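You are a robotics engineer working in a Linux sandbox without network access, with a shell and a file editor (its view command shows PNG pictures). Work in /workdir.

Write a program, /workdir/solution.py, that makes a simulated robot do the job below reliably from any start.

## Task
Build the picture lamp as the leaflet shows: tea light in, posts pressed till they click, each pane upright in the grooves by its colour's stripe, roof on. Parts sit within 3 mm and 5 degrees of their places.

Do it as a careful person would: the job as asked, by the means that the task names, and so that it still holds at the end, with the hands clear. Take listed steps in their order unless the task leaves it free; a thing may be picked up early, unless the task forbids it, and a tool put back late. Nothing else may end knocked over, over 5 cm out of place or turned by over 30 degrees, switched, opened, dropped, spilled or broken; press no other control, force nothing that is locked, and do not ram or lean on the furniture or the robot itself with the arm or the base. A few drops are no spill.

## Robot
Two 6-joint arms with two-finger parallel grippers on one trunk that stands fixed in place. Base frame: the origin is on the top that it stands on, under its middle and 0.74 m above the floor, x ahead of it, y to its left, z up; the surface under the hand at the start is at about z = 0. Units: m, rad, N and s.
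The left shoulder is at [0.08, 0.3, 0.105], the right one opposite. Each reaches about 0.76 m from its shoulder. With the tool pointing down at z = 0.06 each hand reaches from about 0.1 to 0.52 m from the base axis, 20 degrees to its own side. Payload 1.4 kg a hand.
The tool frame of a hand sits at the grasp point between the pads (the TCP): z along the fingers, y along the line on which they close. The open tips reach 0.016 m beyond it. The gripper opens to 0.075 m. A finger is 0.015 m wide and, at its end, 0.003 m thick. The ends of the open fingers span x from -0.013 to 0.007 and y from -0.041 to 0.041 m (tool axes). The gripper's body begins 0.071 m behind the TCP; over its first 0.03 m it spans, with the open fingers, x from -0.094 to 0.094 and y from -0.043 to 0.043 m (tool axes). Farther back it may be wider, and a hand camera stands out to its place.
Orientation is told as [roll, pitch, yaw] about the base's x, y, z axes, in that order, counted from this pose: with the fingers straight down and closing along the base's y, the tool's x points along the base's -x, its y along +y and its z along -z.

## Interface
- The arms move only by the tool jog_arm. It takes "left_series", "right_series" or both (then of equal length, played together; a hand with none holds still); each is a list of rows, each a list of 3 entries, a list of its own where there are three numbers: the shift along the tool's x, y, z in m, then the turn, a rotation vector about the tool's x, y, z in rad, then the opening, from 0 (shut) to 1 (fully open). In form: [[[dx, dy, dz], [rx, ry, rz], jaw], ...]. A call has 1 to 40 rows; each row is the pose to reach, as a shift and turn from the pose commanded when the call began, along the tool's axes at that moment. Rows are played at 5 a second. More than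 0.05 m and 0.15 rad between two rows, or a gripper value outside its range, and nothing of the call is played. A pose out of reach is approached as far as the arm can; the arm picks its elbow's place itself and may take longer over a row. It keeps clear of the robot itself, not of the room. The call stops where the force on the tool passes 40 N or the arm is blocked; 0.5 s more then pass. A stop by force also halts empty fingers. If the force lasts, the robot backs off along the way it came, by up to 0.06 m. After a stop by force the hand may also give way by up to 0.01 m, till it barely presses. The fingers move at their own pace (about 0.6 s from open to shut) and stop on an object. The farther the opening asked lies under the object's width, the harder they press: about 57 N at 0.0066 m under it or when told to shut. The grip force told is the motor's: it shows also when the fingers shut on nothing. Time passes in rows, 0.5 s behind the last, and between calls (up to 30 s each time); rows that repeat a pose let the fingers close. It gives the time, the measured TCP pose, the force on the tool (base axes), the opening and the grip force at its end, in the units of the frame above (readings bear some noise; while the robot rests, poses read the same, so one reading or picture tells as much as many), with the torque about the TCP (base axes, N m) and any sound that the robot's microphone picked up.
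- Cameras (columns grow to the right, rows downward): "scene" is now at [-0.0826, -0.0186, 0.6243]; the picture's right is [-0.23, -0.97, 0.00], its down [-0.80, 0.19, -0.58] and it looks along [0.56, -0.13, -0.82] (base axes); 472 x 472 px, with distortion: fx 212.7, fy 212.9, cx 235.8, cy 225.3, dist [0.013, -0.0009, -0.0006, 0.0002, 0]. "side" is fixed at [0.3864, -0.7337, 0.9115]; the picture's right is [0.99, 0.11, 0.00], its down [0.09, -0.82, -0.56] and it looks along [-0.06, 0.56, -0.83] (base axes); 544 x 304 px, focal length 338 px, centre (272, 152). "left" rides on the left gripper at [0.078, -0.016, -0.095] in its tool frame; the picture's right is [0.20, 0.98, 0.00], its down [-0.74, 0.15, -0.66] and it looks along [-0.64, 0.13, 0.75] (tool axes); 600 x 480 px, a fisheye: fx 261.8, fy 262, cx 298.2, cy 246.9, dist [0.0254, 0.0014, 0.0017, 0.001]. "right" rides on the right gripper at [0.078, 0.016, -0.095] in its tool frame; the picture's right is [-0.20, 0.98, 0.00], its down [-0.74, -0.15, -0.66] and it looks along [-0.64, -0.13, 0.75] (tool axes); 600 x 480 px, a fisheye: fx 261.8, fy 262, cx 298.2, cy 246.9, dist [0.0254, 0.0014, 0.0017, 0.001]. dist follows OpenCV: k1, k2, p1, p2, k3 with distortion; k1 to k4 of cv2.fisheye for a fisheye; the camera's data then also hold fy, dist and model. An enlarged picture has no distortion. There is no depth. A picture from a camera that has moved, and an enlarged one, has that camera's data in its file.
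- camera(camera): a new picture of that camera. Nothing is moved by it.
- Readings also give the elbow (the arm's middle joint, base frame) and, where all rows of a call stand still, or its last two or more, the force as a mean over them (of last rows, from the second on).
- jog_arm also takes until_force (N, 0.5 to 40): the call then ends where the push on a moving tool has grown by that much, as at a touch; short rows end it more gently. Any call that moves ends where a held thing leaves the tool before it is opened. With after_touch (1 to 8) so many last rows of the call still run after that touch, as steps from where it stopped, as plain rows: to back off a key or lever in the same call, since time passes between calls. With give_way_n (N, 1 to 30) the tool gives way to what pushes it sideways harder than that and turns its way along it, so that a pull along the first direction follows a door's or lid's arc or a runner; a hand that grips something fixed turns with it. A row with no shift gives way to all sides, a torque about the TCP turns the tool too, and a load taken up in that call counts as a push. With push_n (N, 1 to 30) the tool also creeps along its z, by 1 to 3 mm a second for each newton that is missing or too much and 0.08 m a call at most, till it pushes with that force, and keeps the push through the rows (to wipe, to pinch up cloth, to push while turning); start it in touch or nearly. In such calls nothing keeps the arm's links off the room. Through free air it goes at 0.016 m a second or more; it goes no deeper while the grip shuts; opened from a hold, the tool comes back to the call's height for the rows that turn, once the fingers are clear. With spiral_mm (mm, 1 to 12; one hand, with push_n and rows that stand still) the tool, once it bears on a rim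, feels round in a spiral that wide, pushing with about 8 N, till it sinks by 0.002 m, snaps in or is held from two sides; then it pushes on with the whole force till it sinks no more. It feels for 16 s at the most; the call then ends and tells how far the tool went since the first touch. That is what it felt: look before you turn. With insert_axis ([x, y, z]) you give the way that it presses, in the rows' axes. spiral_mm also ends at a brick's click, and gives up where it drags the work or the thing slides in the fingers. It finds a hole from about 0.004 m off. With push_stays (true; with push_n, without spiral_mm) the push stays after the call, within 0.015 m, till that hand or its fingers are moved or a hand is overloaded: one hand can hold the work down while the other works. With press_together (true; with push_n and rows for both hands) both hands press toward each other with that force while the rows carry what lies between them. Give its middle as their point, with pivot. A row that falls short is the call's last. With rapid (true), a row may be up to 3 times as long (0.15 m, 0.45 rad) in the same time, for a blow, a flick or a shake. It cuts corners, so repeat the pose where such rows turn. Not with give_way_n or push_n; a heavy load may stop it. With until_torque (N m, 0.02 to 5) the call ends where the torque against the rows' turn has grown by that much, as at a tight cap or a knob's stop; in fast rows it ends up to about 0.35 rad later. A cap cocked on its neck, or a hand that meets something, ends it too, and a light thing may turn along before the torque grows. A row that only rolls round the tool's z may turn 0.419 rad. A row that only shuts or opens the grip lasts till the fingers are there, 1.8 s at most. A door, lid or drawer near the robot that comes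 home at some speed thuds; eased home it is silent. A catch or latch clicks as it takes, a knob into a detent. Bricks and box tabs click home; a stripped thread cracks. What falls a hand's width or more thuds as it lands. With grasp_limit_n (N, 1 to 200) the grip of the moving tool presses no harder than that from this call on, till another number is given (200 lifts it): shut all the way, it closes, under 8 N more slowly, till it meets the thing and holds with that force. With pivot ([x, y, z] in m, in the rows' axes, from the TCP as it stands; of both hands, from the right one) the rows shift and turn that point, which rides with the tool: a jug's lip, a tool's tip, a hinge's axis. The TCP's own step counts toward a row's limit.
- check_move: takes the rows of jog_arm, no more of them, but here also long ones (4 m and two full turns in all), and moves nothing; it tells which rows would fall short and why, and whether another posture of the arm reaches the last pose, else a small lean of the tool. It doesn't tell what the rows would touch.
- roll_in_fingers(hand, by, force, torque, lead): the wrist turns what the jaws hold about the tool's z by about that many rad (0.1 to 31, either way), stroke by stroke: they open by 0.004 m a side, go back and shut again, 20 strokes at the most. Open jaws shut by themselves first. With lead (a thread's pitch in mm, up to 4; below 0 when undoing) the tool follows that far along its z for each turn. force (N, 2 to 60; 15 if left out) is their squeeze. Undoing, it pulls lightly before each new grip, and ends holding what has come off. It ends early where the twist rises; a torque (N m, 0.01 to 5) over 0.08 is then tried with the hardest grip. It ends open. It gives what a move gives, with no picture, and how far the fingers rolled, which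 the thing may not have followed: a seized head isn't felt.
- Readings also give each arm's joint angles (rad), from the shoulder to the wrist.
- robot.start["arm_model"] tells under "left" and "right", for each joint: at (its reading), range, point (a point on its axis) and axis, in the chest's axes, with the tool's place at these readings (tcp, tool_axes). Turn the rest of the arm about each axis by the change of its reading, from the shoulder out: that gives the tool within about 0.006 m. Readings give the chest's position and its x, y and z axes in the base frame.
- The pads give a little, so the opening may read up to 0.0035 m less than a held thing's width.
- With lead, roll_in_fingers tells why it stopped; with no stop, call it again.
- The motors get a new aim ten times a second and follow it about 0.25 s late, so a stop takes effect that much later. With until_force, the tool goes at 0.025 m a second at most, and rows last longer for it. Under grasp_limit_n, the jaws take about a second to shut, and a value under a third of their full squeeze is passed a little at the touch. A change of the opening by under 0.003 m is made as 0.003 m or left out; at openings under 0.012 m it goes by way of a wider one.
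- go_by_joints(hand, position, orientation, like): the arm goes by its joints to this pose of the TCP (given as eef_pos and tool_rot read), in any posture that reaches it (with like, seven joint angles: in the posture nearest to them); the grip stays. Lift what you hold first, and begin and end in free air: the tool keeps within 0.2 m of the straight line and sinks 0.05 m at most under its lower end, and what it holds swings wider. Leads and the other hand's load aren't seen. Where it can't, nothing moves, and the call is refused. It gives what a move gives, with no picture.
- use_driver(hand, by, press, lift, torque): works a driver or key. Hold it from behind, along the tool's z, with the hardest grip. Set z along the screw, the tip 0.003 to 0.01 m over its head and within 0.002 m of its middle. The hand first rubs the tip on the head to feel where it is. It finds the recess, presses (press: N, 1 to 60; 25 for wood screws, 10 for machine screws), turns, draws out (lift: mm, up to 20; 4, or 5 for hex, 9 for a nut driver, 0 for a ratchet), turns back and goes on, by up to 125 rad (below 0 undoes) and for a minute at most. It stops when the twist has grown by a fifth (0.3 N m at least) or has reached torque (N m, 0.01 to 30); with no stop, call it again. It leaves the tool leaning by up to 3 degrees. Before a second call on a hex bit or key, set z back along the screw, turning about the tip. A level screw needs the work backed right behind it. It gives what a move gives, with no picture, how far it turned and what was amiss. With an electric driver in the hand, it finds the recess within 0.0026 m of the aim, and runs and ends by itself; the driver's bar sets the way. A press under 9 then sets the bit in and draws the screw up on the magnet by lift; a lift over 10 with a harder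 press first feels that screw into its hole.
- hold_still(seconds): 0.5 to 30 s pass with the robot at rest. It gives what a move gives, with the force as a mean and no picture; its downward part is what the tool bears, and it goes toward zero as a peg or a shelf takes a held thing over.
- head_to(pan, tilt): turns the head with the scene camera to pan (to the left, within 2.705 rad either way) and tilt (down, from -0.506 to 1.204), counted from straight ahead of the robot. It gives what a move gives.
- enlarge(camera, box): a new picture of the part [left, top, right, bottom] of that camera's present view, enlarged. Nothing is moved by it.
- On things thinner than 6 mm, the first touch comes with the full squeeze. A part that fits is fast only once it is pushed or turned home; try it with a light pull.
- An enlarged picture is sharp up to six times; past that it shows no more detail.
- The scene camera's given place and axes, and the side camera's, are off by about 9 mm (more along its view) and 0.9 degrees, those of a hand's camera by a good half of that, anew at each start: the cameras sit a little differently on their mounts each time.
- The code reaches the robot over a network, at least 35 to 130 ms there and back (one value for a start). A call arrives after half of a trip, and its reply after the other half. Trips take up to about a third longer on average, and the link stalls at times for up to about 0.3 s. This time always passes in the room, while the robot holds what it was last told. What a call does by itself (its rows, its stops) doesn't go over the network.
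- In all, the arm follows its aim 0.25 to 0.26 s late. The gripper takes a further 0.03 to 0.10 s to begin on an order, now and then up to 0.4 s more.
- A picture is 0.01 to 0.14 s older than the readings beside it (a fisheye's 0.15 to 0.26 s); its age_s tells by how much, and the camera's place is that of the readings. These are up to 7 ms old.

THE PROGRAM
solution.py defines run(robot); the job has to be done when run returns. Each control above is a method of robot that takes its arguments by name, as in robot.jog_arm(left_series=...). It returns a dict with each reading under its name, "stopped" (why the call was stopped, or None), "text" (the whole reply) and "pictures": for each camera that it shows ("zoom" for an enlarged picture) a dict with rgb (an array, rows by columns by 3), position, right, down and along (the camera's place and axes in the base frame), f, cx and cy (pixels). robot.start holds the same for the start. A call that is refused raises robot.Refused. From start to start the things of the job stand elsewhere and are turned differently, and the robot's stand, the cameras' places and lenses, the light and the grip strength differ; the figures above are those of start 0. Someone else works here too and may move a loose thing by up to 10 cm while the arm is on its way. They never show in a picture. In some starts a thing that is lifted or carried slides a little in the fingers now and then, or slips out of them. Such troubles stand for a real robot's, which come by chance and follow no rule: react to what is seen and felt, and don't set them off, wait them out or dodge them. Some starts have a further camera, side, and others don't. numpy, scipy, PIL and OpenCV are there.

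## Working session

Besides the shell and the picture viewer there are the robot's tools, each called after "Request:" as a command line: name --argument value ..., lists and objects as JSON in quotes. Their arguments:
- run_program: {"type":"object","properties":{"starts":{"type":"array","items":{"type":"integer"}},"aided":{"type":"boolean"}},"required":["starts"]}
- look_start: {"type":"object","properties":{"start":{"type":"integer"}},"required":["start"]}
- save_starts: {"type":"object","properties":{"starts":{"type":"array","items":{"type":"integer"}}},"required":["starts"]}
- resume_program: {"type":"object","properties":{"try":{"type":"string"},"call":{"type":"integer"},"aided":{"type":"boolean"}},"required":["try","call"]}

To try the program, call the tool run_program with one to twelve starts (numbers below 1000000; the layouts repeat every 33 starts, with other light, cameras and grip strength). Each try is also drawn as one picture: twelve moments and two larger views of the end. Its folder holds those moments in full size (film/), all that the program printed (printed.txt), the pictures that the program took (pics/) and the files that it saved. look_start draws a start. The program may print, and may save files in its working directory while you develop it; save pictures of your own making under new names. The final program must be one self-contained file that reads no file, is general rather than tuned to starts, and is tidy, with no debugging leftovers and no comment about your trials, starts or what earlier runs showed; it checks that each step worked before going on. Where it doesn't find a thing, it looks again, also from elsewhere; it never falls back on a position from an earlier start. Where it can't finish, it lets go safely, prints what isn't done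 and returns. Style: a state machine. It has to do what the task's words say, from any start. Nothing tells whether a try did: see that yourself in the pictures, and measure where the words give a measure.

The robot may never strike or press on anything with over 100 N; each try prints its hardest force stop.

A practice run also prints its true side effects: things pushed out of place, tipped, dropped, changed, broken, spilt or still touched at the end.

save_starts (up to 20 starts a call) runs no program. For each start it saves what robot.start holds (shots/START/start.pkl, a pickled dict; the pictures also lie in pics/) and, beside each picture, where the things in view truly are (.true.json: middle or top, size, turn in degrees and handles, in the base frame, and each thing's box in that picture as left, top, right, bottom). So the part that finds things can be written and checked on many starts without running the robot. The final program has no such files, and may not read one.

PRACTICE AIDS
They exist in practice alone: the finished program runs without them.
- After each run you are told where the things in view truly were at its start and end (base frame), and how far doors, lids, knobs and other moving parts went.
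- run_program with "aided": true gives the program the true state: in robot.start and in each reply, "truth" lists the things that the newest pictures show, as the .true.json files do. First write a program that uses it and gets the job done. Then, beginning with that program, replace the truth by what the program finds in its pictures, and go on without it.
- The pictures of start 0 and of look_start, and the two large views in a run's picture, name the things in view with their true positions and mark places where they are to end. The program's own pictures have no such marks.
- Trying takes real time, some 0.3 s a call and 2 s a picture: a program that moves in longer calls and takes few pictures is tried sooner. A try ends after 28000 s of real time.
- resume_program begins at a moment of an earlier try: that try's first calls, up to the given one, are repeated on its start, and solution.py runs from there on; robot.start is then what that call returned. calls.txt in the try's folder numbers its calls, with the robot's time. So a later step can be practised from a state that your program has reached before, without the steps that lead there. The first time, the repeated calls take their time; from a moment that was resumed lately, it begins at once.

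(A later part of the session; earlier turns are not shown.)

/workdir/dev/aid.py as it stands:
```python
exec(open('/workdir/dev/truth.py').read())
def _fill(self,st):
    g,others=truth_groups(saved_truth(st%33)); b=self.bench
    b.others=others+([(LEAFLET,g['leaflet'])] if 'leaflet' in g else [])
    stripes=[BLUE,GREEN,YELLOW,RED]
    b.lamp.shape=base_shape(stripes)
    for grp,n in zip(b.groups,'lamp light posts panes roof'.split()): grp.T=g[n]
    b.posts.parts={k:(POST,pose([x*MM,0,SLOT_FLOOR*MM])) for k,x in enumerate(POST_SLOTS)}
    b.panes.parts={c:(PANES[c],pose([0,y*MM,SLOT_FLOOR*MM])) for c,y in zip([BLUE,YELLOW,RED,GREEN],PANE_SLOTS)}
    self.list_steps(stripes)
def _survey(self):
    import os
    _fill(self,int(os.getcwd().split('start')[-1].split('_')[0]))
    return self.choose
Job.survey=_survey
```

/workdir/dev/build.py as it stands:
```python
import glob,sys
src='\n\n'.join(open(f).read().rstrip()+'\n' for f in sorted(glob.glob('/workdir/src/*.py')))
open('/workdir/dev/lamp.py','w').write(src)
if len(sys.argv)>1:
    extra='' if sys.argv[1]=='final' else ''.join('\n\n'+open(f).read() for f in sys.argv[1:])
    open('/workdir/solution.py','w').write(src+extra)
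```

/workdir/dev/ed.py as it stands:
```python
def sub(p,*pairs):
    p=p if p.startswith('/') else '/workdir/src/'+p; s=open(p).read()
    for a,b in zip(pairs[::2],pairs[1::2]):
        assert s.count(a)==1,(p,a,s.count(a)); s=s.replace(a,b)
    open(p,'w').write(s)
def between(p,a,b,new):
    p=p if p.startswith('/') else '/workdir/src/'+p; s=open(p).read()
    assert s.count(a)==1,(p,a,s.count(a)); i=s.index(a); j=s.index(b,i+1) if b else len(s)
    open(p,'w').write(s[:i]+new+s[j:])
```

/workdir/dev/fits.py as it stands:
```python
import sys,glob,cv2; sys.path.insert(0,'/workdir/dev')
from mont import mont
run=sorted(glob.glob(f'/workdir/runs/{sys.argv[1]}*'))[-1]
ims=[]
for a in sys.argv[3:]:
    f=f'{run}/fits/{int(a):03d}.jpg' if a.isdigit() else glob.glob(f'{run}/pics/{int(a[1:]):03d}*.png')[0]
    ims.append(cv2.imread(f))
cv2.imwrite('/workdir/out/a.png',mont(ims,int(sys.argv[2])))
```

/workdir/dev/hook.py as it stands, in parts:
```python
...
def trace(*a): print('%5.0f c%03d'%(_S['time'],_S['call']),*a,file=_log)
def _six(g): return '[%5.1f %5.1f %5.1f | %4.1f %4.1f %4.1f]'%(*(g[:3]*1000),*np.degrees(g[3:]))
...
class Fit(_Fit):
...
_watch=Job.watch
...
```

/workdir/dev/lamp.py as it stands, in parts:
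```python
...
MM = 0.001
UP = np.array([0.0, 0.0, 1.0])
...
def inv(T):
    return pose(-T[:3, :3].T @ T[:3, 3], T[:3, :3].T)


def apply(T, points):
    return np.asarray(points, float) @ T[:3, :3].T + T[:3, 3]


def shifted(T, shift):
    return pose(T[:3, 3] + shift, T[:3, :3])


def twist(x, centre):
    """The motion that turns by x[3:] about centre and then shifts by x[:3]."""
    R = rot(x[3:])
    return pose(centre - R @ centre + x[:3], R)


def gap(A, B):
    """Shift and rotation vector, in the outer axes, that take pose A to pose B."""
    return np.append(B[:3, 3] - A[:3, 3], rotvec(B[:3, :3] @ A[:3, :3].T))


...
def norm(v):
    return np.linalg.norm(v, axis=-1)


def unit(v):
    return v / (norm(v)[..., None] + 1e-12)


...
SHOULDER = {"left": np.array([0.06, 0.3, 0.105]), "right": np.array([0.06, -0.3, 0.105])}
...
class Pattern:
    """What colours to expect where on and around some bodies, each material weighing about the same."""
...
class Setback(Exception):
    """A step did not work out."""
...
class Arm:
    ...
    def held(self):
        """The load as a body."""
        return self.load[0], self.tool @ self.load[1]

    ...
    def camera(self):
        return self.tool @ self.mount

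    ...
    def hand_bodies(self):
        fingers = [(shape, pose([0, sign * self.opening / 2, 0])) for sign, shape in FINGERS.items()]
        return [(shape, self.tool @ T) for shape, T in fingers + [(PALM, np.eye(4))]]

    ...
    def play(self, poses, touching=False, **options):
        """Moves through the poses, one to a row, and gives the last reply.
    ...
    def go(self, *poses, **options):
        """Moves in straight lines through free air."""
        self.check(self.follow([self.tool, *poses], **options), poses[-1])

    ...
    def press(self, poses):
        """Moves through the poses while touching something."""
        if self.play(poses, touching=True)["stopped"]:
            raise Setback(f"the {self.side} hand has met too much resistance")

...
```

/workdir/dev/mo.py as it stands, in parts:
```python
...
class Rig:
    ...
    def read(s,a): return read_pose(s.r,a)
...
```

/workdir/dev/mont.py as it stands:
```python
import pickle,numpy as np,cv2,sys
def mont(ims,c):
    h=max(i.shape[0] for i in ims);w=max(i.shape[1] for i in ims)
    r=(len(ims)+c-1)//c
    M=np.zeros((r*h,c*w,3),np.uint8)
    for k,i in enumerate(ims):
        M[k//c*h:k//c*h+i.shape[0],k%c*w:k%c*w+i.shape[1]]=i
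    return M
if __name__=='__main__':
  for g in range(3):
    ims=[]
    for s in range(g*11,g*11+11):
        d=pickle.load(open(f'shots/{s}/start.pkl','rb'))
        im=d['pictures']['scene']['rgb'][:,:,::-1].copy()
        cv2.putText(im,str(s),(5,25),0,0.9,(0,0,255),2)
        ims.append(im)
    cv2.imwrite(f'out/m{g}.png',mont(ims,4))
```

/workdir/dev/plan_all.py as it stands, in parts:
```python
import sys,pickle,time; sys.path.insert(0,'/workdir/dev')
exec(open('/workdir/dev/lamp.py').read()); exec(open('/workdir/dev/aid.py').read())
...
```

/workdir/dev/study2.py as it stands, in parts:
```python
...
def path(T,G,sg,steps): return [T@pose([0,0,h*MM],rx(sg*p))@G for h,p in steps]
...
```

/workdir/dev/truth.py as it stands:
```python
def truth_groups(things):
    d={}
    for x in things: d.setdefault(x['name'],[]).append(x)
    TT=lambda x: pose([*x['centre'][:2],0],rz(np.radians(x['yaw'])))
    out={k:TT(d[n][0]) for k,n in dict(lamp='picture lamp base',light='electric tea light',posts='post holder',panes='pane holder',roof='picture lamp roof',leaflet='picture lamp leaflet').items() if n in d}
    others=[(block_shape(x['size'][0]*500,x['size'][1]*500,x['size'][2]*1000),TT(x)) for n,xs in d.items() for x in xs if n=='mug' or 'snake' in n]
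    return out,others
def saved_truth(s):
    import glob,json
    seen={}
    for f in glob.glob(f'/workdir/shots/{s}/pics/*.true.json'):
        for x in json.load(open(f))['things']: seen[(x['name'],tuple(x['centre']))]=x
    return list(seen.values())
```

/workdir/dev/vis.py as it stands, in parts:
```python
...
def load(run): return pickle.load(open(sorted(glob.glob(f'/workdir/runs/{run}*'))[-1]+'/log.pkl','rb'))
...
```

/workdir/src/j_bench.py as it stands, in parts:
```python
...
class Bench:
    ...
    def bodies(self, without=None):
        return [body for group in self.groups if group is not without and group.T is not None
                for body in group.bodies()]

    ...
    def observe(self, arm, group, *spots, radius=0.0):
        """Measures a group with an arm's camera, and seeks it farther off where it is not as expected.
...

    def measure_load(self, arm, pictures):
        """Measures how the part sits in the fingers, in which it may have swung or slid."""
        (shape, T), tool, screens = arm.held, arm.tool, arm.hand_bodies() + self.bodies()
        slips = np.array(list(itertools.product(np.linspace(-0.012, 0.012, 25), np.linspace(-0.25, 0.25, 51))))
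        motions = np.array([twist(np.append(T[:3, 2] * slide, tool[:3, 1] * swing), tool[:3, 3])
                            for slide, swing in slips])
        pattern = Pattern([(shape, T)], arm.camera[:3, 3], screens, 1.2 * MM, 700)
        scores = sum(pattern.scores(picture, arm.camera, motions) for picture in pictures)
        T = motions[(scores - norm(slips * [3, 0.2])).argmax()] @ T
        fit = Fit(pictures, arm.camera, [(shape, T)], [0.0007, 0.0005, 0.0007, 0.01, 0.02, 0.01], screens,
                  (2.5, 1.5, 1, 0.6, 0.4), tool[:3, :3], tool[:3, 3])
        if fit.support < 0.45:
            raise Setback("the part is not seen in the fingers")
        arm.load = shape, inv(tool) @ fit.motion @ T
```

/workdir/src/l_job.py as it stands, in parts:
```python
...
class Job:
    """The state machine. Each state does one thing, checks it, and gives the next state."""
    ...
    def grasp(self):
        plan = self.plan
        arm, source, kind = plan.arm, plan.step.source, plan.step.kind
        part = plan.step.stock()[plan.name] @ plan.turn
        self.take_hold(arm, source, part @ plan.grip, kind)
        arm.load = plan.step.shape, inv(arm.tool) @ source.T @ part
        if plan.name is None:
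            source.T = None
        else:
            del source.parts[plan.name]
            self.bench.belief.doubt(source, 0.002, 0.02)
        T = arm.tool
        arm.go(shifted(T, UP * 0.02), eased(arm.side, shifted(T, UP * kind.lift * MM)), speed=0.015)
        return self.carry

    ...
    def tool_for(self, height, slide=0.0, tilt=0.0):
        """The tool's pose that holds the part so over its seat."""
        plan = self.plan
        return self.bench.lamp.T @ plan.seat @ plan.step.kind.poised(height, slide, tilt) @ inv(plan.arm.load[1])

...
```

```bash
cd /workdir && cat runs/020_start2/trace.txt | cut -c1-200 | head -50; grep -v "  fit\|  kf\|jog" runs/020_start16/trace.txt | cut -c1-200 | head -75
```

```text
    0 c000 == prepare
    0 c001    fit 1 sup 0.94/153 [  0.4   0.5   0.0 | -0.1 -0.0  0.1] sd [0.3 0.5 0.3] [0.95, 0.93]
    5 c003    fit 2 sup 0.93/162 [ -0.0  -0.4   1.6 | -0.0 -0.1 -0.0] sd [0.2 0.5 0.2] [0.87, 0.99]
   10 c004 == survey
   10 c004 == choose
   10 c004 == reach tea light left tilt 20 z 26 cost 1.58
   15 c006    fit 3 sup 0.80/120 [ -2.7  -2.3   7.0 |  0.4  1.9 -0.0] sd [0.2 0.2 0.9] 
   15 c006    fit 4 sup 0.81/120 [  0.0  -0.0   0.0 |  0.0  0.3 -0.0] sd [0.2 0.2 0.9] 
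   15 c006    kf left tea light chi 2.9 off [ 0.1  0.   0.5 -2.5  0.2  0.2] slop [  0.2   0.0  -0.9 | -0.0 -0.1  0.0] at [134.8 272.2] 175.0
   18 c009    fit 5 sup 0.72/274 [  2.7  -1.7   8.5 |  1.3  1.2 -0.2] sd [0.1 0.1 0.3] 
   18 c009    kf left tea light chi 27.8 off [ 0.3  3.2 -1.1 -5.2  1.2  0.1] slop [ -0.4   0.4  -3.2 | -0.2  0.1  0.0] at [153.9 267.5] 175.2
   18 c009 == grasp
   23 c011    jog left 1 {'grasp_limit_n': 5} F [0.1, -0.6, -0.2] open 0.0371 {}
   25 c012 == carry
   31 c014    fit 6 sup 0.46/346 [ -0.4   2.8 -11.3 | -1.1 -2.9  0.5] sd [0.1 0.1 0.3] 
   31 c015    fit 7 sup 0.42/395 [  0.1   0.2  -0.1 | -0.2 -0.3  0.1] sd [0.1 0.1 0.3] 
   31 c015    fit 8 sup 0.48/349 [  1.7   2.1 -11.2 |  2.1 -2.5  4.5] sd [0.1 0.1 0.4] 
   31 c015    fit 9 sup 0.45/401 [ -0.1   0.3  -1.0 |  0.7 -1.0 -0.1] sd [0.1 0.1 0.3] 
   31 c015 Traceback (most recent call last):
  File "solution.py", line 1658, in run
    _run(_S['robot'])
    ~~~~^^^^^^^^^^^^^
  File "solution.py", line 1546, in run
    state = state()
  File "solution.py", line 1641, in g
    return f(s,*a,**k)
  File "solution.py", line 1436, in carry
    self.watch(radius=0.04)
    ~~~~~~~~~~^^^^^^^^^^^^^
  File "solution.py", line 1647, in _w
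    r=_watch(s,*a,**k); arm=s.plan.arm; g=gap(np.eye(4),inv(s.bench.lamp.T@s.plan.seat)@arm.held[1]); R=(s.bench.lamp.T@s.plan.seat)[:3,:3].T
  File "solution.py", line 1430, in watch
    bench.measure_load(plan.arm, bench.observe(plan.arm, bench.lamp, spot, radius=radius))
                                 ~~~~~~~~~~~~~^^^^^^^^^^^^^^^^^^^^^^^^^^^^^^^^^^^^^^^^^^^
  File "solution.py", line 1292, in observe
    raise Lost(group)
<run_path>.Lost: the base is not seen

   31 c015 cpu 2.702681471
    0 c000 == prepare
   10 c004 == survey
   10 c004 == choose
   10 c004 == reach tea light right tilt 10 z 25 cost 0.31
   18 c009 == grasp
   25 c013 == carry
   29 c016 watch [ 6.2  5.8 45.7] rot [-0.6 -0.   0.9] F [2.7 2.7 1.3] lag [ 0.1 -0.4  0. ] inhand [ -0.6  -1.0  -2.1 |  0.5 -4.3 -0.1] open 37.2
   29 c016 == line_up
   32 c019 watch [-1.9  0.1 15. ] rot [0.2 6.  0.5] F [-1.4 -1.1  1. ] lag [-1.   0.3 -0.9] inhand [  0.1  -0.7  -1.8 |  0.1 -2.3 -0.1] open 37.2
   33 c022 watch [-3.4 -0.9  8.2] rot [0.3 6.1 0.1] F [ 1.2 -0.1  1.3] lag [1.2 1.4 0.7] inhand [  0.7  -0.4  -1.9 | -0.3 -1.5  0.0] open 37.2
   35 c025 watch [-3.2 -0.7  7.8] rot [0.  4.6 0.2] F [ 0.  -3.4 -0.9] lag [1.4 0.5 0.2] inhand [  0.7  -0.4  -1.9 | -0.4 -1.5  0.1] open 37.2
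   37 c028 watch [-3.1 -0.6  7.4] rot [0.1 4.7 0.1] F [-2.3 -3.1 -1.3] lag [0.3 0.4 0.6] inhand [  0.7  -0.3  -1.9 | -0.5 -1.4  0.2] open 37.2
   37 c028 == enter
   38 c031 watch [-1.8  1.5  5.1] rot [ 0.3  4.8 -0.1] F [-1.6 -0.2  1.4] lag [-0.7 -0.8 -0.5] inhand [  0.8  -0.3  -2.1 | -0.6 -1.3  0.2] open 37.2
   40 c034 watch [ 2.2 -0.4  3.9] rot [-0.1  3.  -0.4] F [ 0.7 -0.5  2.4] lag [ 0.7 -0.3 -2. ] inhand [  0.4  -0.3  -1.9 | -0.6 -2.5  0.2] open 37.2
   40 c034 == withdraw
   42 c037 watch [ 2.2  1.1 15.3] rot [ 0.1  2.7 -0.8] F [-0.7 -1.1 -3.8] lag [-0.7 -1.7  0.1] inhand [  0.4  -0.4  -1.9 | -0.6 -2.8  0.3] open 37.2
   42 c037 == line_up
   44 c040 watch [ 0.2 -0.1 16.3] rot [ 0.   4.1 -0.3] F [-1.3  1.6  0.2] lag [-1.9  0.4 -0.9] inhand [  0.4  -0.4  -2.0 | -0.5 -2.8  0.3] open 37.2
   46 c043 watch [-0.5 -1.3  9.5] rot [-0.5  4.3 -0.3] F [0.4 0.6 1.5] lag [-0.7  0.9 -0.4] inhand [  0.4  -0.3  -1.9 | -0.4 -2.8  0.3] open 37.2
   47 c046 watch [-2.  -0.7  7. ] rot [-0.   4.6 -0. ] F [-0.3 -1.2 -0.8] lag [0.1 0.6 1. ] inhand [  0.5  -0.3  -2.0 | -0.5 -2.7  0.4] open 37.2
   47 c046 == enter
   49 c049 watch [-1.8 -0.4  5.3] rot [ 0.1  4.5 -0.1] F [0.2 1.2 1.6] lag [-0.1  0.3 -1. ] inhand [  0.4  -0.3  -1.9 | -0.5 -2.7  0.4] open 37.2
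   50 c052 watch [-2.1  0.4  5. ] rot [0.2 4.6 0. ] F [ 0.6 -1.   2.3] lag [ 0.2 -0.1 -0.3] inhand [  0.7  -0.3  -2.2 | -0.5 -2.6  0.4] open 37.2
   52 c055 watch [-0.2  1.1  2.4] rot [0.3 4.6 0.2] F [0.4 1.  2.6] lag [ 1.1 -0.9 -0.7] inhand [  0.8  -0.2  -2.3 | -0.6 -2.4  0.5] open 37.2
   54 c058 watch [0.3 0.7 1.1] rot [-0.1  0.2  0.5] F [2.4 1.8 5.5] lag [-0.2 -0.6 -1.1] inhand [  0.7  -0.2  -2.2 | -0.6 -2.5  0.5] open 36.9
   54 c058 == lower
   54 c058 == set_down
   56 c061 watch [0.1 0.8 1.2] rot [0.2 0.3 0.4] F [ 1.4 -1.8  8.6] lag [-0.4 -0.5 -2. ] inhand [  0.9  -0.1  -2.4 | -0.7 -2.3  0.5] open 36.9
   56 c061 == release
   59 c063 == inspect
   59 c065 inspect tea light 0.7392857142857143 [ -0.5  -0.7  -0.2 | -0.2 -0.0 -0.1]
   59 c065 == choose
   59 c065 == reach post 1 left tilt 60 z 94 cost 1.05
   72 c071 == grasp
   78 c074 == carry
   82 c077 watch [-13.2 -12.9  36.6] rot [-9.7 11.6 -1.8] F [6.9 0.4 2.3] lag [ 1.   0.1 -1.4] inhand [ -1.2   1.0   1.8 | -0.5 -1.7  0.6] open 15.2
   82 c077 == line_up
   85 c080 watch [-0.8 -4.4 23.1] rot [-11.   10.8   0.1] F [-9.8 -1.1 -2.6] lag [-0.3  0.2 -4.2] inhand [ -1.0   0.9   2.9 | -0.6 -2.1  0.5] open 15.2
   87 c083 watch [-3.3 -1.7 12.9] rot [-11.4  12.    0.3] F [ 5.5 -0.1  1.9] lag [ 0.4 -0.5  0.5] inhand [ -1.3   0.9   1.8 | -0.8 -1.7  0.4] open 15.2
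   89 c086 watch [-4.  -1.7  9. ] rot [-11.3  12.    0.4] F [9.7 0.2 1.7] lag [ 0.4 -0.2  2.7] inhand [ -0.9   0.8   1.1 | -0.9 -1.3  0.4] open 15.2
   90 c089 watch [-0.9 -2.4 12.4] rot [-11.5  11.2   0.1] F [ 5.2 -0.1  0.7] lag [-0.7 -0.1 -0.1] inhand [ -1.2   0.9   1.6 | -1.0 -1.5  0.4] open 15.2
   90 c089 == enter
   92 c092 watch [-2.7 -2.4  8.4] rot [-11.6  11.7   0.1] F [9.9 0.1 1. ] lag [-0.3 -0.   0.3] inhand [ -0.9   0.8   1.1 | -0.9 -1.2  0.3] open 15.2
   94 c095 watch [2.1 0.9 8.2] rot [-10.4   9.6   0.2] F [10.9  0.   3.3] lag [-0.6  1.2 -1.8] inhand [ -0.8   0.6   0.6 | -0.9 -0.7  0.1] open 15.2
   94 c095 == withdraw
   96 c098 watch [ 6.4  0.7 24.4] rot [-10.5   7.6   0.4] F [-9.  -0.1 -3. ] lag [-1.3 -0.7 -4. ] inhand [ -1.1   0.9   2.4 | -1.2 -1.8  0.1] open 15.2
   96 c098 == line_up
   98 c101 watch [-1.6 -3.4 21.4] rot [-11.1  12.   -0.3] F [-10.    0.1  -2.5] lag [-1.2  0.7 -1.6] inhand [ -0.8   0.5   0.7 | -1.0 -0.8  0.0] open 15.2
  100 c104 watch [-4.7 -2.9  8. ] rot [-11.1  12.4  -0.3] F [10.8 -0.5  2.8] lag [0.6 0.4 3.8] inhand [ -0.8   0.6   0.6 | -1.0 -0.7  0.1] open 15.2
  102 c107 watch [-1.  -2.  11.3] rot [-11.5  10.7  -0. ] F [ 4.6 -0.3  0.3] lag [ 0.1 -0.1  0.1] inhand [ -0.9   0.8   2.4 | -1.1 -1.6  0.1] open 15.2
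  102 c107 == enter
  103 c110 watch [-0.7 -1.9 13.6] rot [-11.5  10.8  -0. ] F [-7.3  1.  -2.3] lag [-0.5  0.3 -3.3] inhand [ -1.2   0.7   1.6 | -1.1 -1.3  0.1] open 15.2
  105 c113 watch [-1.5 -1.9 10.9] rot [-11.5  11.4   0. ] F [-4.4 -0.3  0.1] lag [-0.6  0.  -1.6] inhand [ -1.2   0.7   1.3 | -1.2 -1.2  0.0] open 15.2
  106 c116 watch [-2.7 -2.   7.2] rot [-11.4  11.6   0.1] F [8.9 0.3 5.3] lag [-0.2  0.1  0.9] inhand [ -0.8   0.7   1.4 | -1.2 -1.1  0.1] open 15.2
  108 c119 watch [ 1.9 -0.3  2.8] rot [-10.1   9.4   0.2] F [13.4 -0.4  1.2] lag [0.2 1.1 1.8] inhand [ -0.8   0.7   2.4 | -1.1 -1.3 -0.0] open 15.2
  110 c122 watch [1.2 0.1 4.3] rot [-0.6  0.1  0.3] F [ 8.8 -0.4  0.4] lag [-2.4 -0.9 -0.7] inhand [ -0.7   0.5   0.5 | -1.3 -0.3 -0.2] open 15.2
  110 c122 == lower
  113 c125 watch [1.5 0.4 0.7] rot [-0.3 -0.5  0.5] F [ 6.1 -1.   0. ] lag [-0.7 -0.8 -0.5] inhand [ -0.7   0.5   0.9 | -1.4 -0.5 -0.3] open 15.2
  113 c125 == press_home
  115 c128 watch [ 3.   0.5 -0.9] rot [-0.1 -0.9  1. ] F [-5.7  0.8  1.3] lag [-3.6 -1.2 -9.9] inhand [  0.6   0.8   1.2 | -1.7 -0.2 -0.3] open 15.2
  116 c131 watch [ 2.2  0.7 -2.3] rot [ 0.4 -1.3  1.2] F [-6.1 -0.3 12.8] lag [-13.8  -0.3 -29.1] inhand [  1.6   1.0   0.0 | -2.1  0.7 -0.4] open 15.2
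  118 c134 watch [ 1.   0.5 -0.9] rot [ 0.  -0.6  1.4] F [-11.2  -0.1  -0.7] lag [ 1.  -1.6 -1.2] inhand [ -1.6   0.7   2.8 | -2.6 -1.5 -1.1] open 15.2
  118 c134 == release
  121 c136 == inspect
  121 c138 inspect post 1 0.8818897637795275 [  0.0  -0.7   0.6 | -0.4 -0.0  0.2]
  121 c138 == choose
  121 c138 == reach post 4 left tilt 40 z 94 cost 0.25
  129 c143 == grasp
  134 c146 == carry
  138 c149 watch [-1.2 -2.2 48.7] rot [-11.3  11.7   1. ] F [-2.6  1.3  0.2] lag [ 0.7  0.6 -0.8] inhand [ -0.1   0.6  -0.4 | -0.7  0.4 -0.8] open 15.2
  138 c149 == line_up
  141 c152 watch [-4.1 -2.1 15. ] rot [-11.2  12.3   1. ] F [ 8.9 -0.5  2.3] lag [ 0.  -1.8  3.3] inhand [ -0.1   0.5  -0.7 | -0.9  0.4 -1.1] open 15.2
  142 c155 watch [-3.7 -1.4 11.8] rot [-11.4  12.2   0.8] F [-1.6 -1.2 -2.2] lag [-0.1 -0.5  2.1] inhand [ -0.0   0.4  -1.7 | -1.2  0.9 -1.7] open 15.2
  144 c158 watch [-3.7 -3.  10.8] rot [-11.6  12.    0.7] F [7.4 0.7 2. ] lag [0.4 0.5 0.4] inhand [  1.2   0.3  -1.5 | -1.6  1.2 -2.2] open 15.2
```

```bash
cd /workdir && grep "fit" runs/020_start26/trace.txt | awk '$2>="c071" && $2<="c122"' | cut -c1-150 | head -40; cat > dev/raw.py <<'E'
import sys,glob,cv2,pickle,numpy as np; sys.path.insert(0,'/workdir/dev')
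from mont import mont
# usage: raw.py RUN cols call... : zoom pictures (raw, brightened) taken at these calls
run=sorted(glob.glob(f'/workdir/runs/{sys.argv[1]}*'))[-1]
ims=[]
for a in sys.argv[3:]:
    for f in sorted(glob.glob(run+'/fits/*.pkl')):
        d=pickle.load(open(f,'rb'))
        if d['call']==int(a):
            data,white=pickle.load(open(run+'/raw/%03d.pkl'%d['pics'][-1],'rb'))
            im=cv2.imdecode(data['rgb'],1); im=(np.clip(im/white[::-1]/1.0,0,1)**0.55*255).astype('u1')
            cv2.putText(im,'c'+a,(4,14),0,0.5,(0,0,255),1); ims.append(im); break
cv2.imwrite('/workdir/out/a.png',mont(ims,int(sys.argv[2])))
E
python3 dev/raw.py 020_start26 3 71 74 77 95 98 101
```

```text
   84 c071    fit 42 sup 0.95/307 [ -0.1  -0.1   0.1 | -0.1  0.0  0.0] sd [0.  0.1 0.2] 
   84 c071    fit 43 sup 0.75/351 [  0.1  -0.3   0.3 |  0.4  0.1  0.0] sd [0.1 0.7 0.4] 
   86 c074    fit 44 sup 0.96/281 [ -0.7  -0.7  -0.9 | -0.3 -0.1 -0.2] sd [0.1 0.1 0.2] 
   86 c074    fit 45 sup 0.78/339 [  0.0  -0.0   0.2 |  0.2 -0.0 -0.1] sd [0.2 0.7 0.4] 
   88 c077    fit 46 sup 0.95/295 [ -0.4  -1.2  -0.1 |  0.1  0.6 -0.1] sd [0.1 0.1 0.2] 
   88 c077    fit 47 sup 0.78/325 [ -0.0   0.1   0.0 | -0.1 -0.0  0.0] sd [0.2 0.8 0.3] 
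   90 c080    fit 48 sup 0.93/275 [  0.9  -0.1   1.0 | -0.2  0.0  0.0] sd [0.1 0.1 0.2] 
   90 c080    fit 49 sup 0.77/351 [ -0.0   0.0   0.1 |  0.1  0.0  0.0] sd [0.2 0.8 0.3] 
   94 c083    fit 50 sup 0.95/292 [ -0.4   1.3  -0.5 | -0.1  0.0  0.2] sd [0.  0.1 0.3] 
   94 c083    fit 51 sup 0.79/350 [  0.1  -0.2   0.5 | -0.6 -0.2 -0.2] sd [0.2 0.8 0.5] 
   96 c086    fit 52 sup 0.94/307 [  0.1   0.1   0.1 | -0.0 -0.1 -0.0] sd [0.  0.1 0.2] 
   96 c086    fit 53 sup 0.81/354 [  0.2  -0.2   0.6 |  0.4  0.1  0.0] sd [0.1 0.7 0.5] 
   98 c089    fit 54 sup 0.94/305 [  0.1   0.0  -0.0 | -0.0  0.0 -0.0] sd [0.  0.1 0.2] 
   98 c089    fit 55 sup 0.80/354 [ -0.1   0.3   0.0 | -0.2 -0.0  0.0] sd [0.1 0.7 0.5] 
  100 c092    fit 56 sup 0.94/303 [  0.1  -0.2  -0.2 | -0.0  0.0  0.0] sd [0.  0.1 0.2] 
  100 c092    fit 57 sup 0.78/354 [  0.0  -0.0   0.2 |  0.3  0.1  0.0] sd [0.1 0.6 0.4] 
  102 c095    fit 58 sup 0.93/307 [ -0.1  -0.4   0.2 | -0.1 -0.0  0.0] sd [0.  0.1 0.2] 
  102 c095    fit 59 sup 0.81/350 [ -0.1   0.1  -0.0 | -0.7 -0.2 -0.1] sd [0.2 0.8 0.5] 
  104 c098    fit 60 sup 0.95/289 [ -0.9  -0.5  -0.2 | -0.1 -0.1 -0.3] sd [0.  0.1 0.2] 
  104 c098    fit 61 sup 0.80/340 [ -0.0   0.1   0.1 |  0.3  0.1  0.0] sd [0.1 0.6 0.4] 
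  107 c101    fit 62 sup 0.95/306 [ -0.2  -1.0  -0.4 | -0.0  0.4 -0.1] sd [0.1 0.1 0.1] 
  107 c101    fit 63 sup 0.78/328 [ -0.1   0.0   0.4 | -0.4  0.2 -0.4] sd [0.3 0.8 0.4] 
  109 c104    fit 64 sup 0.89/296 [  1.7   0.3   0.8 | -0.1  0.0  0.1] sd [0.1 0.1 0.2] 
  109 c104    fit 65 sup 0.77/352 [ -0.2   0.1   0.6 |  0.3  0.0 -0.3] sd [0.2 0.7 0.3] 
  112 c107    fit 66 sup 0.93/287 [ -0.7   1.1  -0.6 | -0.1 -0.0  0.2] sd [0.  0.1 0.3] 
  112 c107    fit 67 sup 0.73/350 [  0.3  -0.3   0.4 | -0.6 -0.3  0.1] sd [0.2 0.7 0.4] 
  114 c110    fit 68 sup 0.94/306 [ -0.2  -0.4   0.3 | -0.1  0.1 -0.1] sd [0.  0.1 0.2] 
  114 c110    fit 69 sup 0.78/355 [  0.3  -0.3   0.6 |  0.5  0.2  0.1] sd [0.1 0.6 0.4] 
  116 c113    fit 70 sup 0.94/306 [  0.3   0.1   0.3 | -0.1 -0.1  0.0] sd [0.  0.1 0.2] 
  116 c113    fit 71 sup 0.77/351 [  0.1  -0.1   0.3 |  0.3 -0.1  0.3] sd [0.1 0.6 0.4] 
  118 c116    fit 72 sup 0.96/305 [  0.0  -0.2  -0.3 | -0.0 -0.0 -0.0] sd [0.  0.1 0.2] 
  118 c116    fit 73 sup 0.77/351 [ -0.0   0.1  -0.0 | -0.1 -0.0  0.1] sd [0.1 0.7 0.4] 
  120 c119    fit 74 sup 0.95/281 [ -1.6  -0.8  -0.3 | -0.1 -0.0 -0.3] sd [0.1 0.1 0.2] 
  120 c119    fit 75 sup 0.76/339 [  0.0   0.1   0.1 |  0.0  0.0  0.1] sd [0.2 0.8 0.5] 
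  123 c122    fit 76 sup 0.95/297 [ -0.1  -0.7   0.1 | -0.0  0.4 -0.1] sd [0.1 0.1 0.1] 
  123 c122    fit 77 sup 0.78/325 [ -0.0   0.0   0.0 | -0.0 -0.0  0.0] sd [0.2 0.8 0.3] 
```

View /workdir/out/a.png

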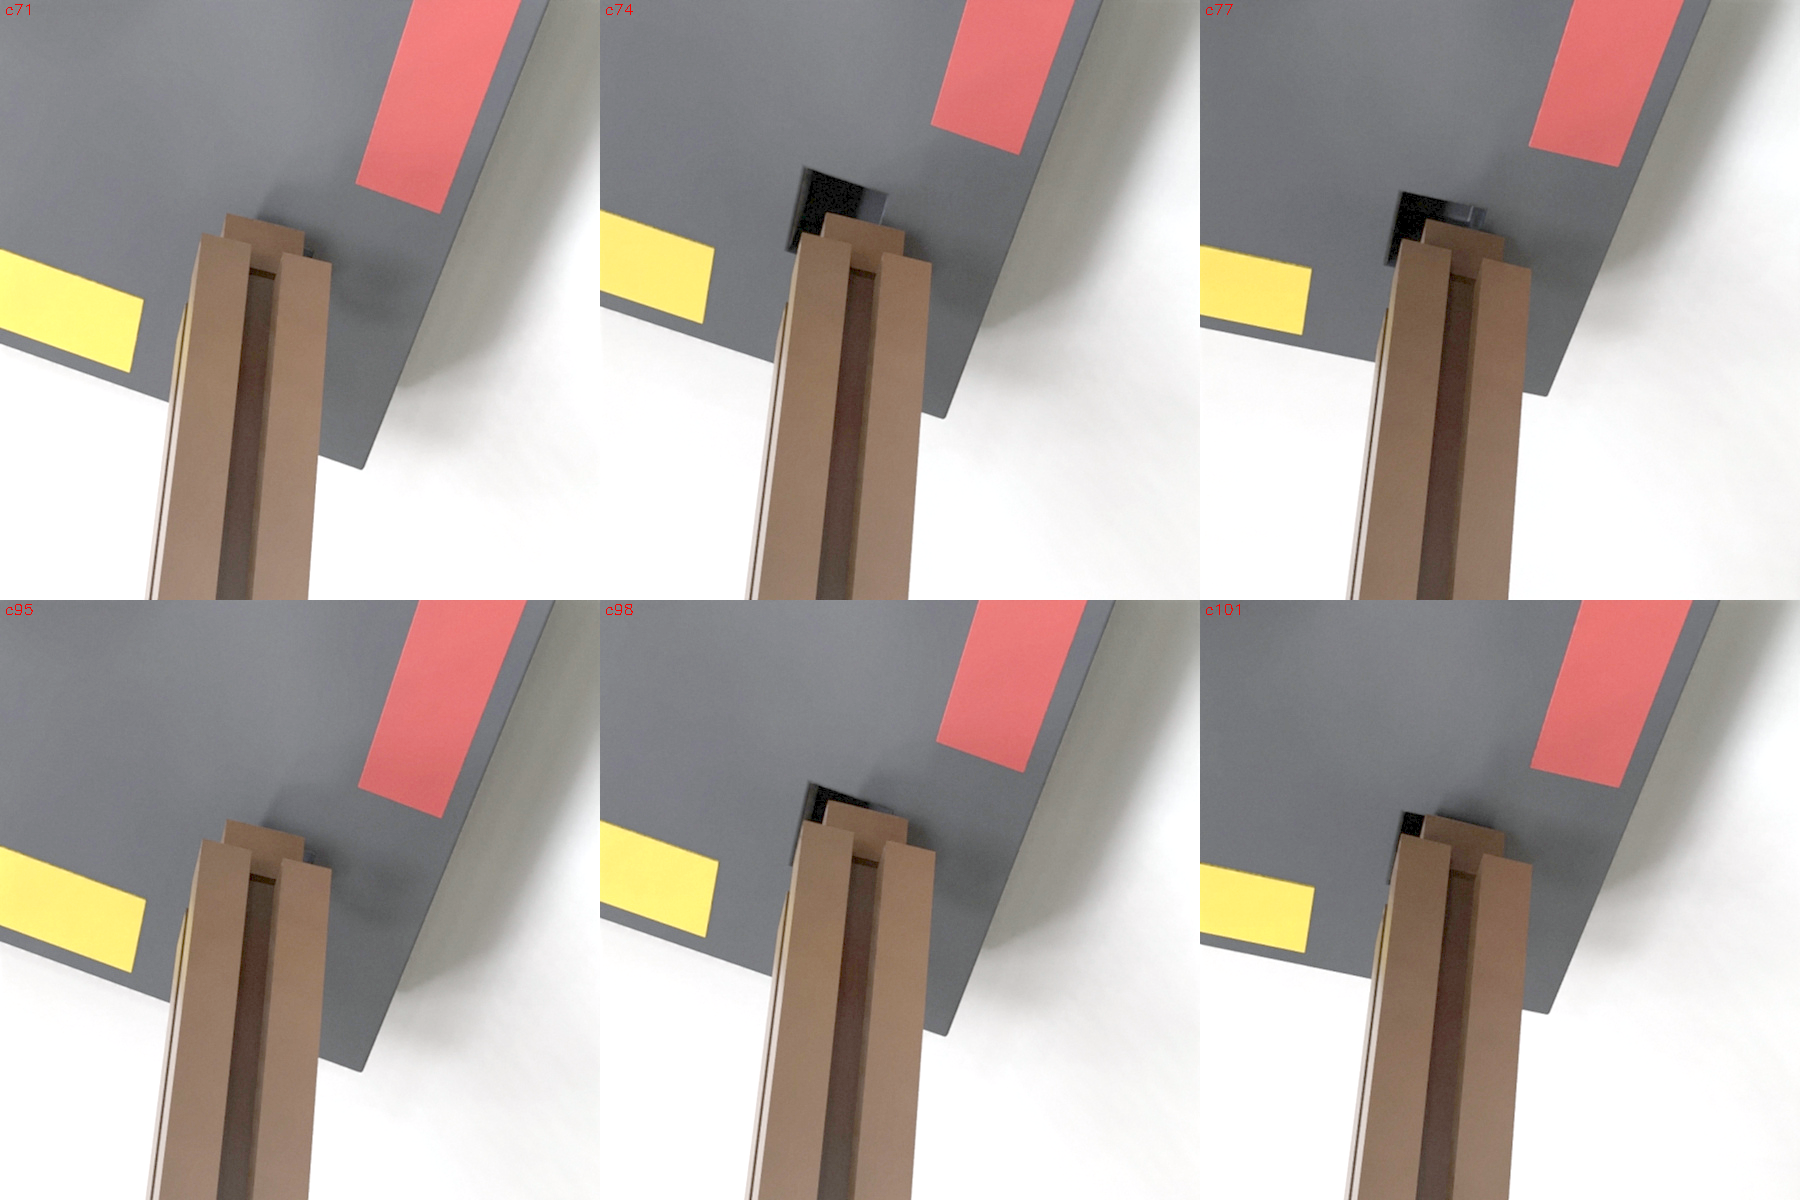

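```bash
cd /workdir && python3 dev/fits.py 020_start26 1 43 && python3 -c "
import cv2
im=cv2.imread('out/a.png'); print(im.shape); cv2.imwrite('out/a.png',cv2.resize(im[:480,100:500],None,fx=2.2,fy=2.2,interpolation=cv2.INTER_CUBIC))"; grep -h -i "spiral" runs/01[012]*/trace.txt | cut -c1-400 | head; grep -il spiral runs/*/calls.txt
```

```text
(600, 1200, 3)
```

View /workdir/out/a.png

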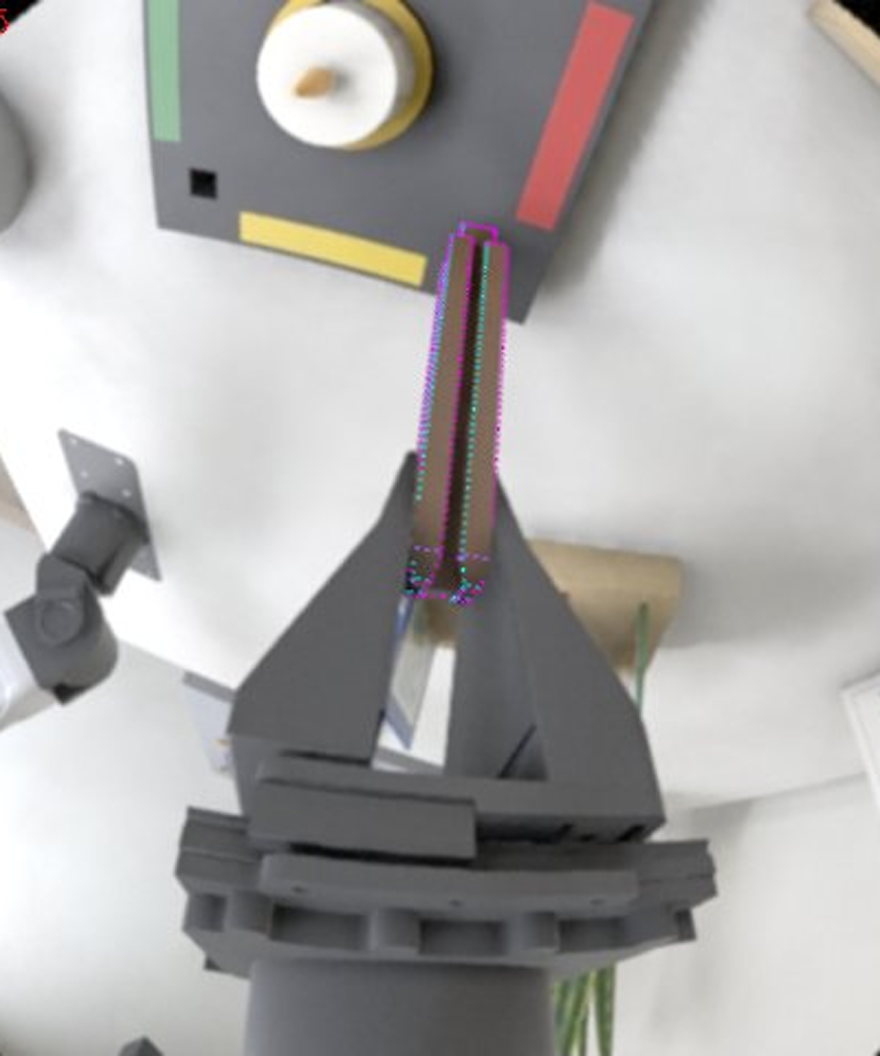

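```bash
cd /workdir && ls runs | tr '\n' ' '; grep -n "POST_KIND = " -A2 runs/017_start26/solution.py; grep -n "def enter" -A16 runs/017_start26/solution.py; grep -v "  fit\|  kf\|jog" runs/017_start26/trace.txt | cut -c1-190 | grep -A4 "== enter" | grep -v "^--" | head -60
```

```text
003_start9 004_start8 005_start9 006_start22 007_start14 007_start16 007_start18 007_start2 007_start26 007_start5 008_start8 009_start26 009_start32 010_start8 010_start9 011_start30 011_start9 012_start26 012_start32 013_start32 013_start8 014_start2 015_start2 016_start32 016_start8 017_start16 017_start2 017_start26 018_start2 019_start2 020_start16 020_start2 020_start26 1056:POST_KIND = Kind([(grip(tilt, 94), abs(tilt - 30) / 40) for tilt in (10, 20, 30, 40, 50, 60)],
1057-                 4, 16, 36, 200, 40, PEG, (5, 5), 0.13, 2.2, 1.5, 7)
1058-PANE_KIND = Kind([(grip(tilt, height, along), abs(tilt - 30) / 50 + abs(height - 80) / 80)
1416:    def enter(self):
1417-        arm, kind = self.plan.arm, self.plan.step.kind
1418-        low, deep, stroke = kind.entry - kind.dip, kind.entry - kind.bite, 2.5 * np.sign(kind.inset)
1419-        arm.play([self.tool_for(height, -kind.inset, kind.tilt) for height in (kind.entry, low, low)])
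1420-        self.watch()
1421-        arm.press([self.tool_for(low - share, -kind.inset + (kind.inset + stroke) * share, kind.tilt)
1422-                   for share in np.linspace(0.2, 1, 5)])
1423-        self.watch()
1424-        arm.press([self.tool_for(deep + (low - 1 - deep) * share, stroke * share, kind.tilt * share)
1425-                   for share in (0.85, 0.7, 0.55, 0.4, 0.2, 0, 0)])
1426-        if self.watch()[2] < deep + kind.bite / 2:
1427-            return self.lower
1428-        return self.withdraw
1429-
1430-    def withdraw(self):
1431-        arm, kind = self.plan.arm, self.plan.step.kind
1432-        self.tries += 1
   35 c024 == enter
   37 c027 watch [-1.2  0.   4.4] rot [-0.2  4.  -0.2] F [-1.7 -1.8  1.3] lag [-0.1 -0.3  0.4] inhand [  1.0  -0.0  -0.4 |  0.0 -0.7  0.1] open 37.3
   39 c030 watch [0.7 0.6 2.6] rot [-0.3  4.  -0.3] F [-2.6 -3.5 -0.4] lag [0.4 0.2 0.8] inhand [  1.0  -0.0  -0.4 |  0.1 -0.7  0.1] open 37.3
   42 c033 watch [0.7 0.3 1.8] rot [ 0.1 -0.3 -0. ] F [3.  3.  6.8] lag [ 0.9 -1.1 -1.4] inhand [  0.4  -0.2  -0.6 |  0.4 -2.0  0.1] open 37.1
   42 c033 == lower
   75 c067 == enter
   76 c070 watch [-2.4 -1.7  8.9] rot [-5.4  5.3  0.1] F [ 4.9 -2.2  4.1] lag [ 0.5 -0.4 -0.5] inhand [ -1.2  -0.4   0.0 |  0.0 -1.0 -0.1] open 15.0
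   78 c073 watch [-2.  -1.5  8.8] rot [-5.6  5.1  0.1] F [-6.9  3.  -1. ] lag [ 1.7  1.  -0.8] inhand [ -1.3  -0.4   0.2 |  0.0 -1.3 -0.1] open 15.0
   81 c076 watch [-0.7 -0.2  2.8] rot [-0.3  1.4  0.1] F [ 5.3 -2.6  0.9] lag [-0.6  0.9 -0. ] inhand [  0.2  -0.3  -1.2 |  0.4 -0.3  0.3] open 15.0
   81 c076 == lower
  116 c112 == enter
  117 c115 watch [-2.  -1.8  9.1] rot [-5.3  5.6 -0.1] F [ 4.1 -1.9  2. ] lag [-0.   0.3 -0.2] inhand [  0.1  -0.2  -1.0 | -0.3  1.2  0.2] open 15.2
  120 c118 watch [0.8 1.1 9.2] rot [-5.2  5.5 -0.1] F [ 1.3 -0.   0.6] lag [-0.2 -0.8 -1.8] inhand [  0.2  -0.2  -1.1 | -0.3  1.4  0.3] open 15.2
  122 c121 watch [-0.5  0.2  2.5] rot [-1.2 -0.1  0.3] F [ 1.4 -0.7  0.2] lag [0.  0.4 0. ] inhand [  0.6  -0.1  -1.6 | -0.3  1.9  0.3] open 15.2
  122 c121 == lower
  165 c161 == enter
  167 c164 watch [-1.9 -2.1  9.6] rot [-5.4  5.2 -0.3] F [3.1 3.1 7.8] lag [ 0.   0.5 -0.9] inhand [ -2.1  -0.1  -0.3 | -0.1 -1.5 -0.3] open 15.2
  169 c167 watch [-1.9 -2.1  9.5] rot [-5.7  5.4 -0.2] F [-4.1 -2.8  5.5] lag [ 3.3  3.5 -1.6] inhand [ -2.1  -0.0  -0.3 | -0.1 -1.5 -0.3] open 15.0
  172 c170 watch [ 0.9 -1.8 10. ] rot [-0.5 -0.2 -0.2] F [-3.4  0.7 17.8] lag [-1.9  1.2 -6.7] inhand [  0.7   0.0  -1.7 | -0.0  0.0  0.1] open 15.2
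  172 c170 == withdraw
  182 c185 == enter
  184 c188 watch [-1.4 -1.1  9. ] rot [-5.   5.2 -0.1] F [2.1 2.9 2.5] lag [-0.2 -0.1  0.1] inhand [  2.6  -0.1  -3.4 |  0.1  1.8  0.1] open 15.0
  186 c191 watch [-0.1  0.2  8.1] rot [-5.4  5.4  0. ] F [-3.8 -4.3 -1.5] lag [ 1.7  1.4 -0.3] inhand [  2.7  -0.1  -3.5 |  0.2  1.9  0.1] open 15.0
  189 c194 watch [-0.5  0.1  1.9] rot [-0.2 -0.2  0.3] F [2.9 3.5 1.8] lag [-0.1  0.8  0.4] inhand [  2.7  -0.1  -3.4 |  0.2  2.1  0.1] open 15.0
  189 c194 == lower
  233 c240 == enter
  235 c243 watch [-1.8 -2.8  9.4] rot [-5.5  5.3 -0.1] F [3.8 0.9 3.5] lag [ 0.4  0.8 -0.4] inhand [ -0.4  -0.5  -0.3 |  0.4 -0.4 -0.1] open 15.2
  237 c246 watch [-1.7 -2.7  9.2] rot [-5.8  5.5 -0. ] F [-4.3 -3.9  3.7] lag [ 2.9  2.8 -1.5] inhand [ -0.5  -0.5  -0.2 |  0.4 -0.4 -0.0] open 15.2
  240 c249 watch [ 3.5 -1.8  9.7] rot [-0.4 -0.2  0.3] F [-2.4  0.3 15. ] lag [-3.6  2.4 -6.3] inhand [  1.6   0.8  -1.3 | -0.4  0.9  0.2] open 15.2
  240 c249 == withdraw
  253 c267 == enter
  255 c270 watch [-1.6 -1.5  9.5] rot [-5.5  5.3  0.1] F [-3.3  0.4 -0.7] lag [-0.2 -0.2 -0.4] inhand [  5.6   0.1  -4.4 | -0.0  3.9  0.1] open 15.2
  257 c273 watch [ 0.5 -0.6  6.9] rot [-5.6  5.6  0.2] F [-3.  -2.4 -1.9] lag [1.1 0.6 0.5] inhand [  5.7   0.0  -4.3 |  0.0  3.9  0.2] open 15.2
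  260 c276 watch [1.4 0.1 1.5] rot [-0.4 -0.1  0.4] F [3.7 1.1 1.2] lag [-1.1  0.4  0.1] inhand [  5.6   0.2  -4.0 | -0.1  3.8  0.2] open 15.2
  260 c276 == lower
```

```bash
cd /workdir && python3 - <<'E'
exec(open('dev/ed.py').read())
between('j_bench.py','    def measure_load',None,'''    def measure_load(self, arm, pictures):
        """Measures how the part sits in the fingers, in which it may have swung or slid.

        One camera tells little of its distance, so the height at which it was grasped is trusted.
        """
        shape, tool, screens = arm.load[0], arm.tool, arm.hand_bodies() + self.bodies()
        T = tool @ arm.grasped
        slips = np.array(list(itertools.product(np.linspace(-0.015, 0.015, 31), np.linspace(-0.25, 0.25, 101))))
        motions = np.array([twist(np.append(T[:3, 2] * slide, tool[:3, 1] * swing), tool[:3, 3])
                            for slide, swing in slips])
        pattern = Pattern([(shape, T)], arm.camera[:3, 3], screens, 1.2 * MM, 700)
        scores = np.mean([pattern.scores(picture, arm.camera, motions) for picture in pictures], 0)
        best = (scores - norm(slips * [1.5, 0.1]) - 0.012 * (np.abs(slips[:, 0]) > 0.1 * MM)).argmax()
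        T = motions[best] @ T
        fit = Fit(pictures, arm.camera, [(shape, T)], [0.0004, 0.0005, 0.0001, 0.01, 0.02, 0.01], screens,
                  (2.5, 1.5, 1, 0.6, 0.4), T[:3, :3], tool[:3, 3])
        if fit.support < 0.45:
            raise Setback("the part is not seen in the fingers")
        arm.load = shape, inv(tool) @ fit.motion @ T
''')
sub('l_job.py','''        arm.load = plan.step.shape, inv(arm.tool) @ source.T @ part
''','''        self.bench.observe(arm, source)
        arm.grasped = inv(arm.tool) @ source.T @ part
        arm.load = plan.step.shape, arm.grasped
''')
E
cat > dev/exp4.py <<'E'
def _truthz(job):
    t=_S['truth']; t=t['things'] if isinstance(t,dict) else t
    c=job.plan.arm.held[1]; c=apply(c,[0,0,0.055]); L=job.bench.lamp.T@job.plan.seat
    ps=[x for x in t if x['name']=='corner post']
    if not ps: return np.full(3,np.nan)
    p=min(ps,key=lambda x:norm(np.array(x['centre'])-c))
    return np.array(p['centre'])[2]*1000-c[2]*1000
def _trials(self):
    import os
    plan=self.plan; arm=plan.arm; kind=plan.step.kind; W=lambda: _watch(self)
    def st(r):
        R=(self.bench.lamp.T@plan.seat)[:3,:3].T
        return '%s F%s lag%s'%(r,(R@arm.force).round(),R@gap(arm.reading,arm.command)[:3]*1000)
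    rng=np.random.default_rng(0)
    back=apply(inv(self.bench.lamp.T@plan.seat),SHOULDER[arm.side]); side=np.sign(back[1])
    trace('X back',np.degrees(np.arctan2(back[1],back[0])),'elbow',np.degrees(arm.posture))
    for n in range(18):
        tilt,pre,stroke=[(0.2,1.0,3),(0.2,2.5,5),(0.3,1.0,3)][n%3]
        kind.corner=(-5,5*side); kind.tilt=tilt; inset=3.0
        aim=-unit(np.array(kind.corner))*inset
        arm.go(self.tool_for(16,-inset,tilt),speed=0.015); r=W()
        arm.go(self.tool_for(11,-inset,tilt),speed=0.015); r0=W()
        low=10-tilt*0.707*(10.4-inset*0.707)-pre
        arm.play([self.tool_for(low,-inset,tilt)]*2); r1=W(); s1=st(r1); tz=_truthz(self)
        arm.press([self.tool_for(low,s,tilt) for s in np.linspace(-inset,stroke,5)[1:]]); r2=W(); s2=st(r2)
        arm.press([self.tool_for(low-1.5,stroke+0.5,tilt),self.tool_for(low-3,stroke+0.5,tilt*.85)]+
                  [self.tool_for(3+(low-3-3)*k,stroke*k,tilt*.8*k**1.5) for k in (.8,.6,.4,.2,0,0)]); r3=W()
        trace('X',n%3,'OK ' if r3[2]+_truthz(self)<6.5 else 'BAD','pre',r0,'| touch',s1,'tz %.1f'%tz,'| slide',s2,'| end',r3,'inhand',_six(gap(arm.grasped,arm.load[1])))
        arm.press([arm.tool]+[shifted(arm.tool,UP*h*MM) for h in (4,8,12,16)])
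    arm.press([shifted(arm.tool,UP*0.01)])
Job.line_up=_trials
_ls=Job.list_steps
def _ls2(self,s): _ls(self,s); self.stages[0]=[]
Job.list_steps=_ls2
E
python3 dev/build.py dev/aid.py dev/hook.py dev/exp4.py
```

```text
(no output)
```

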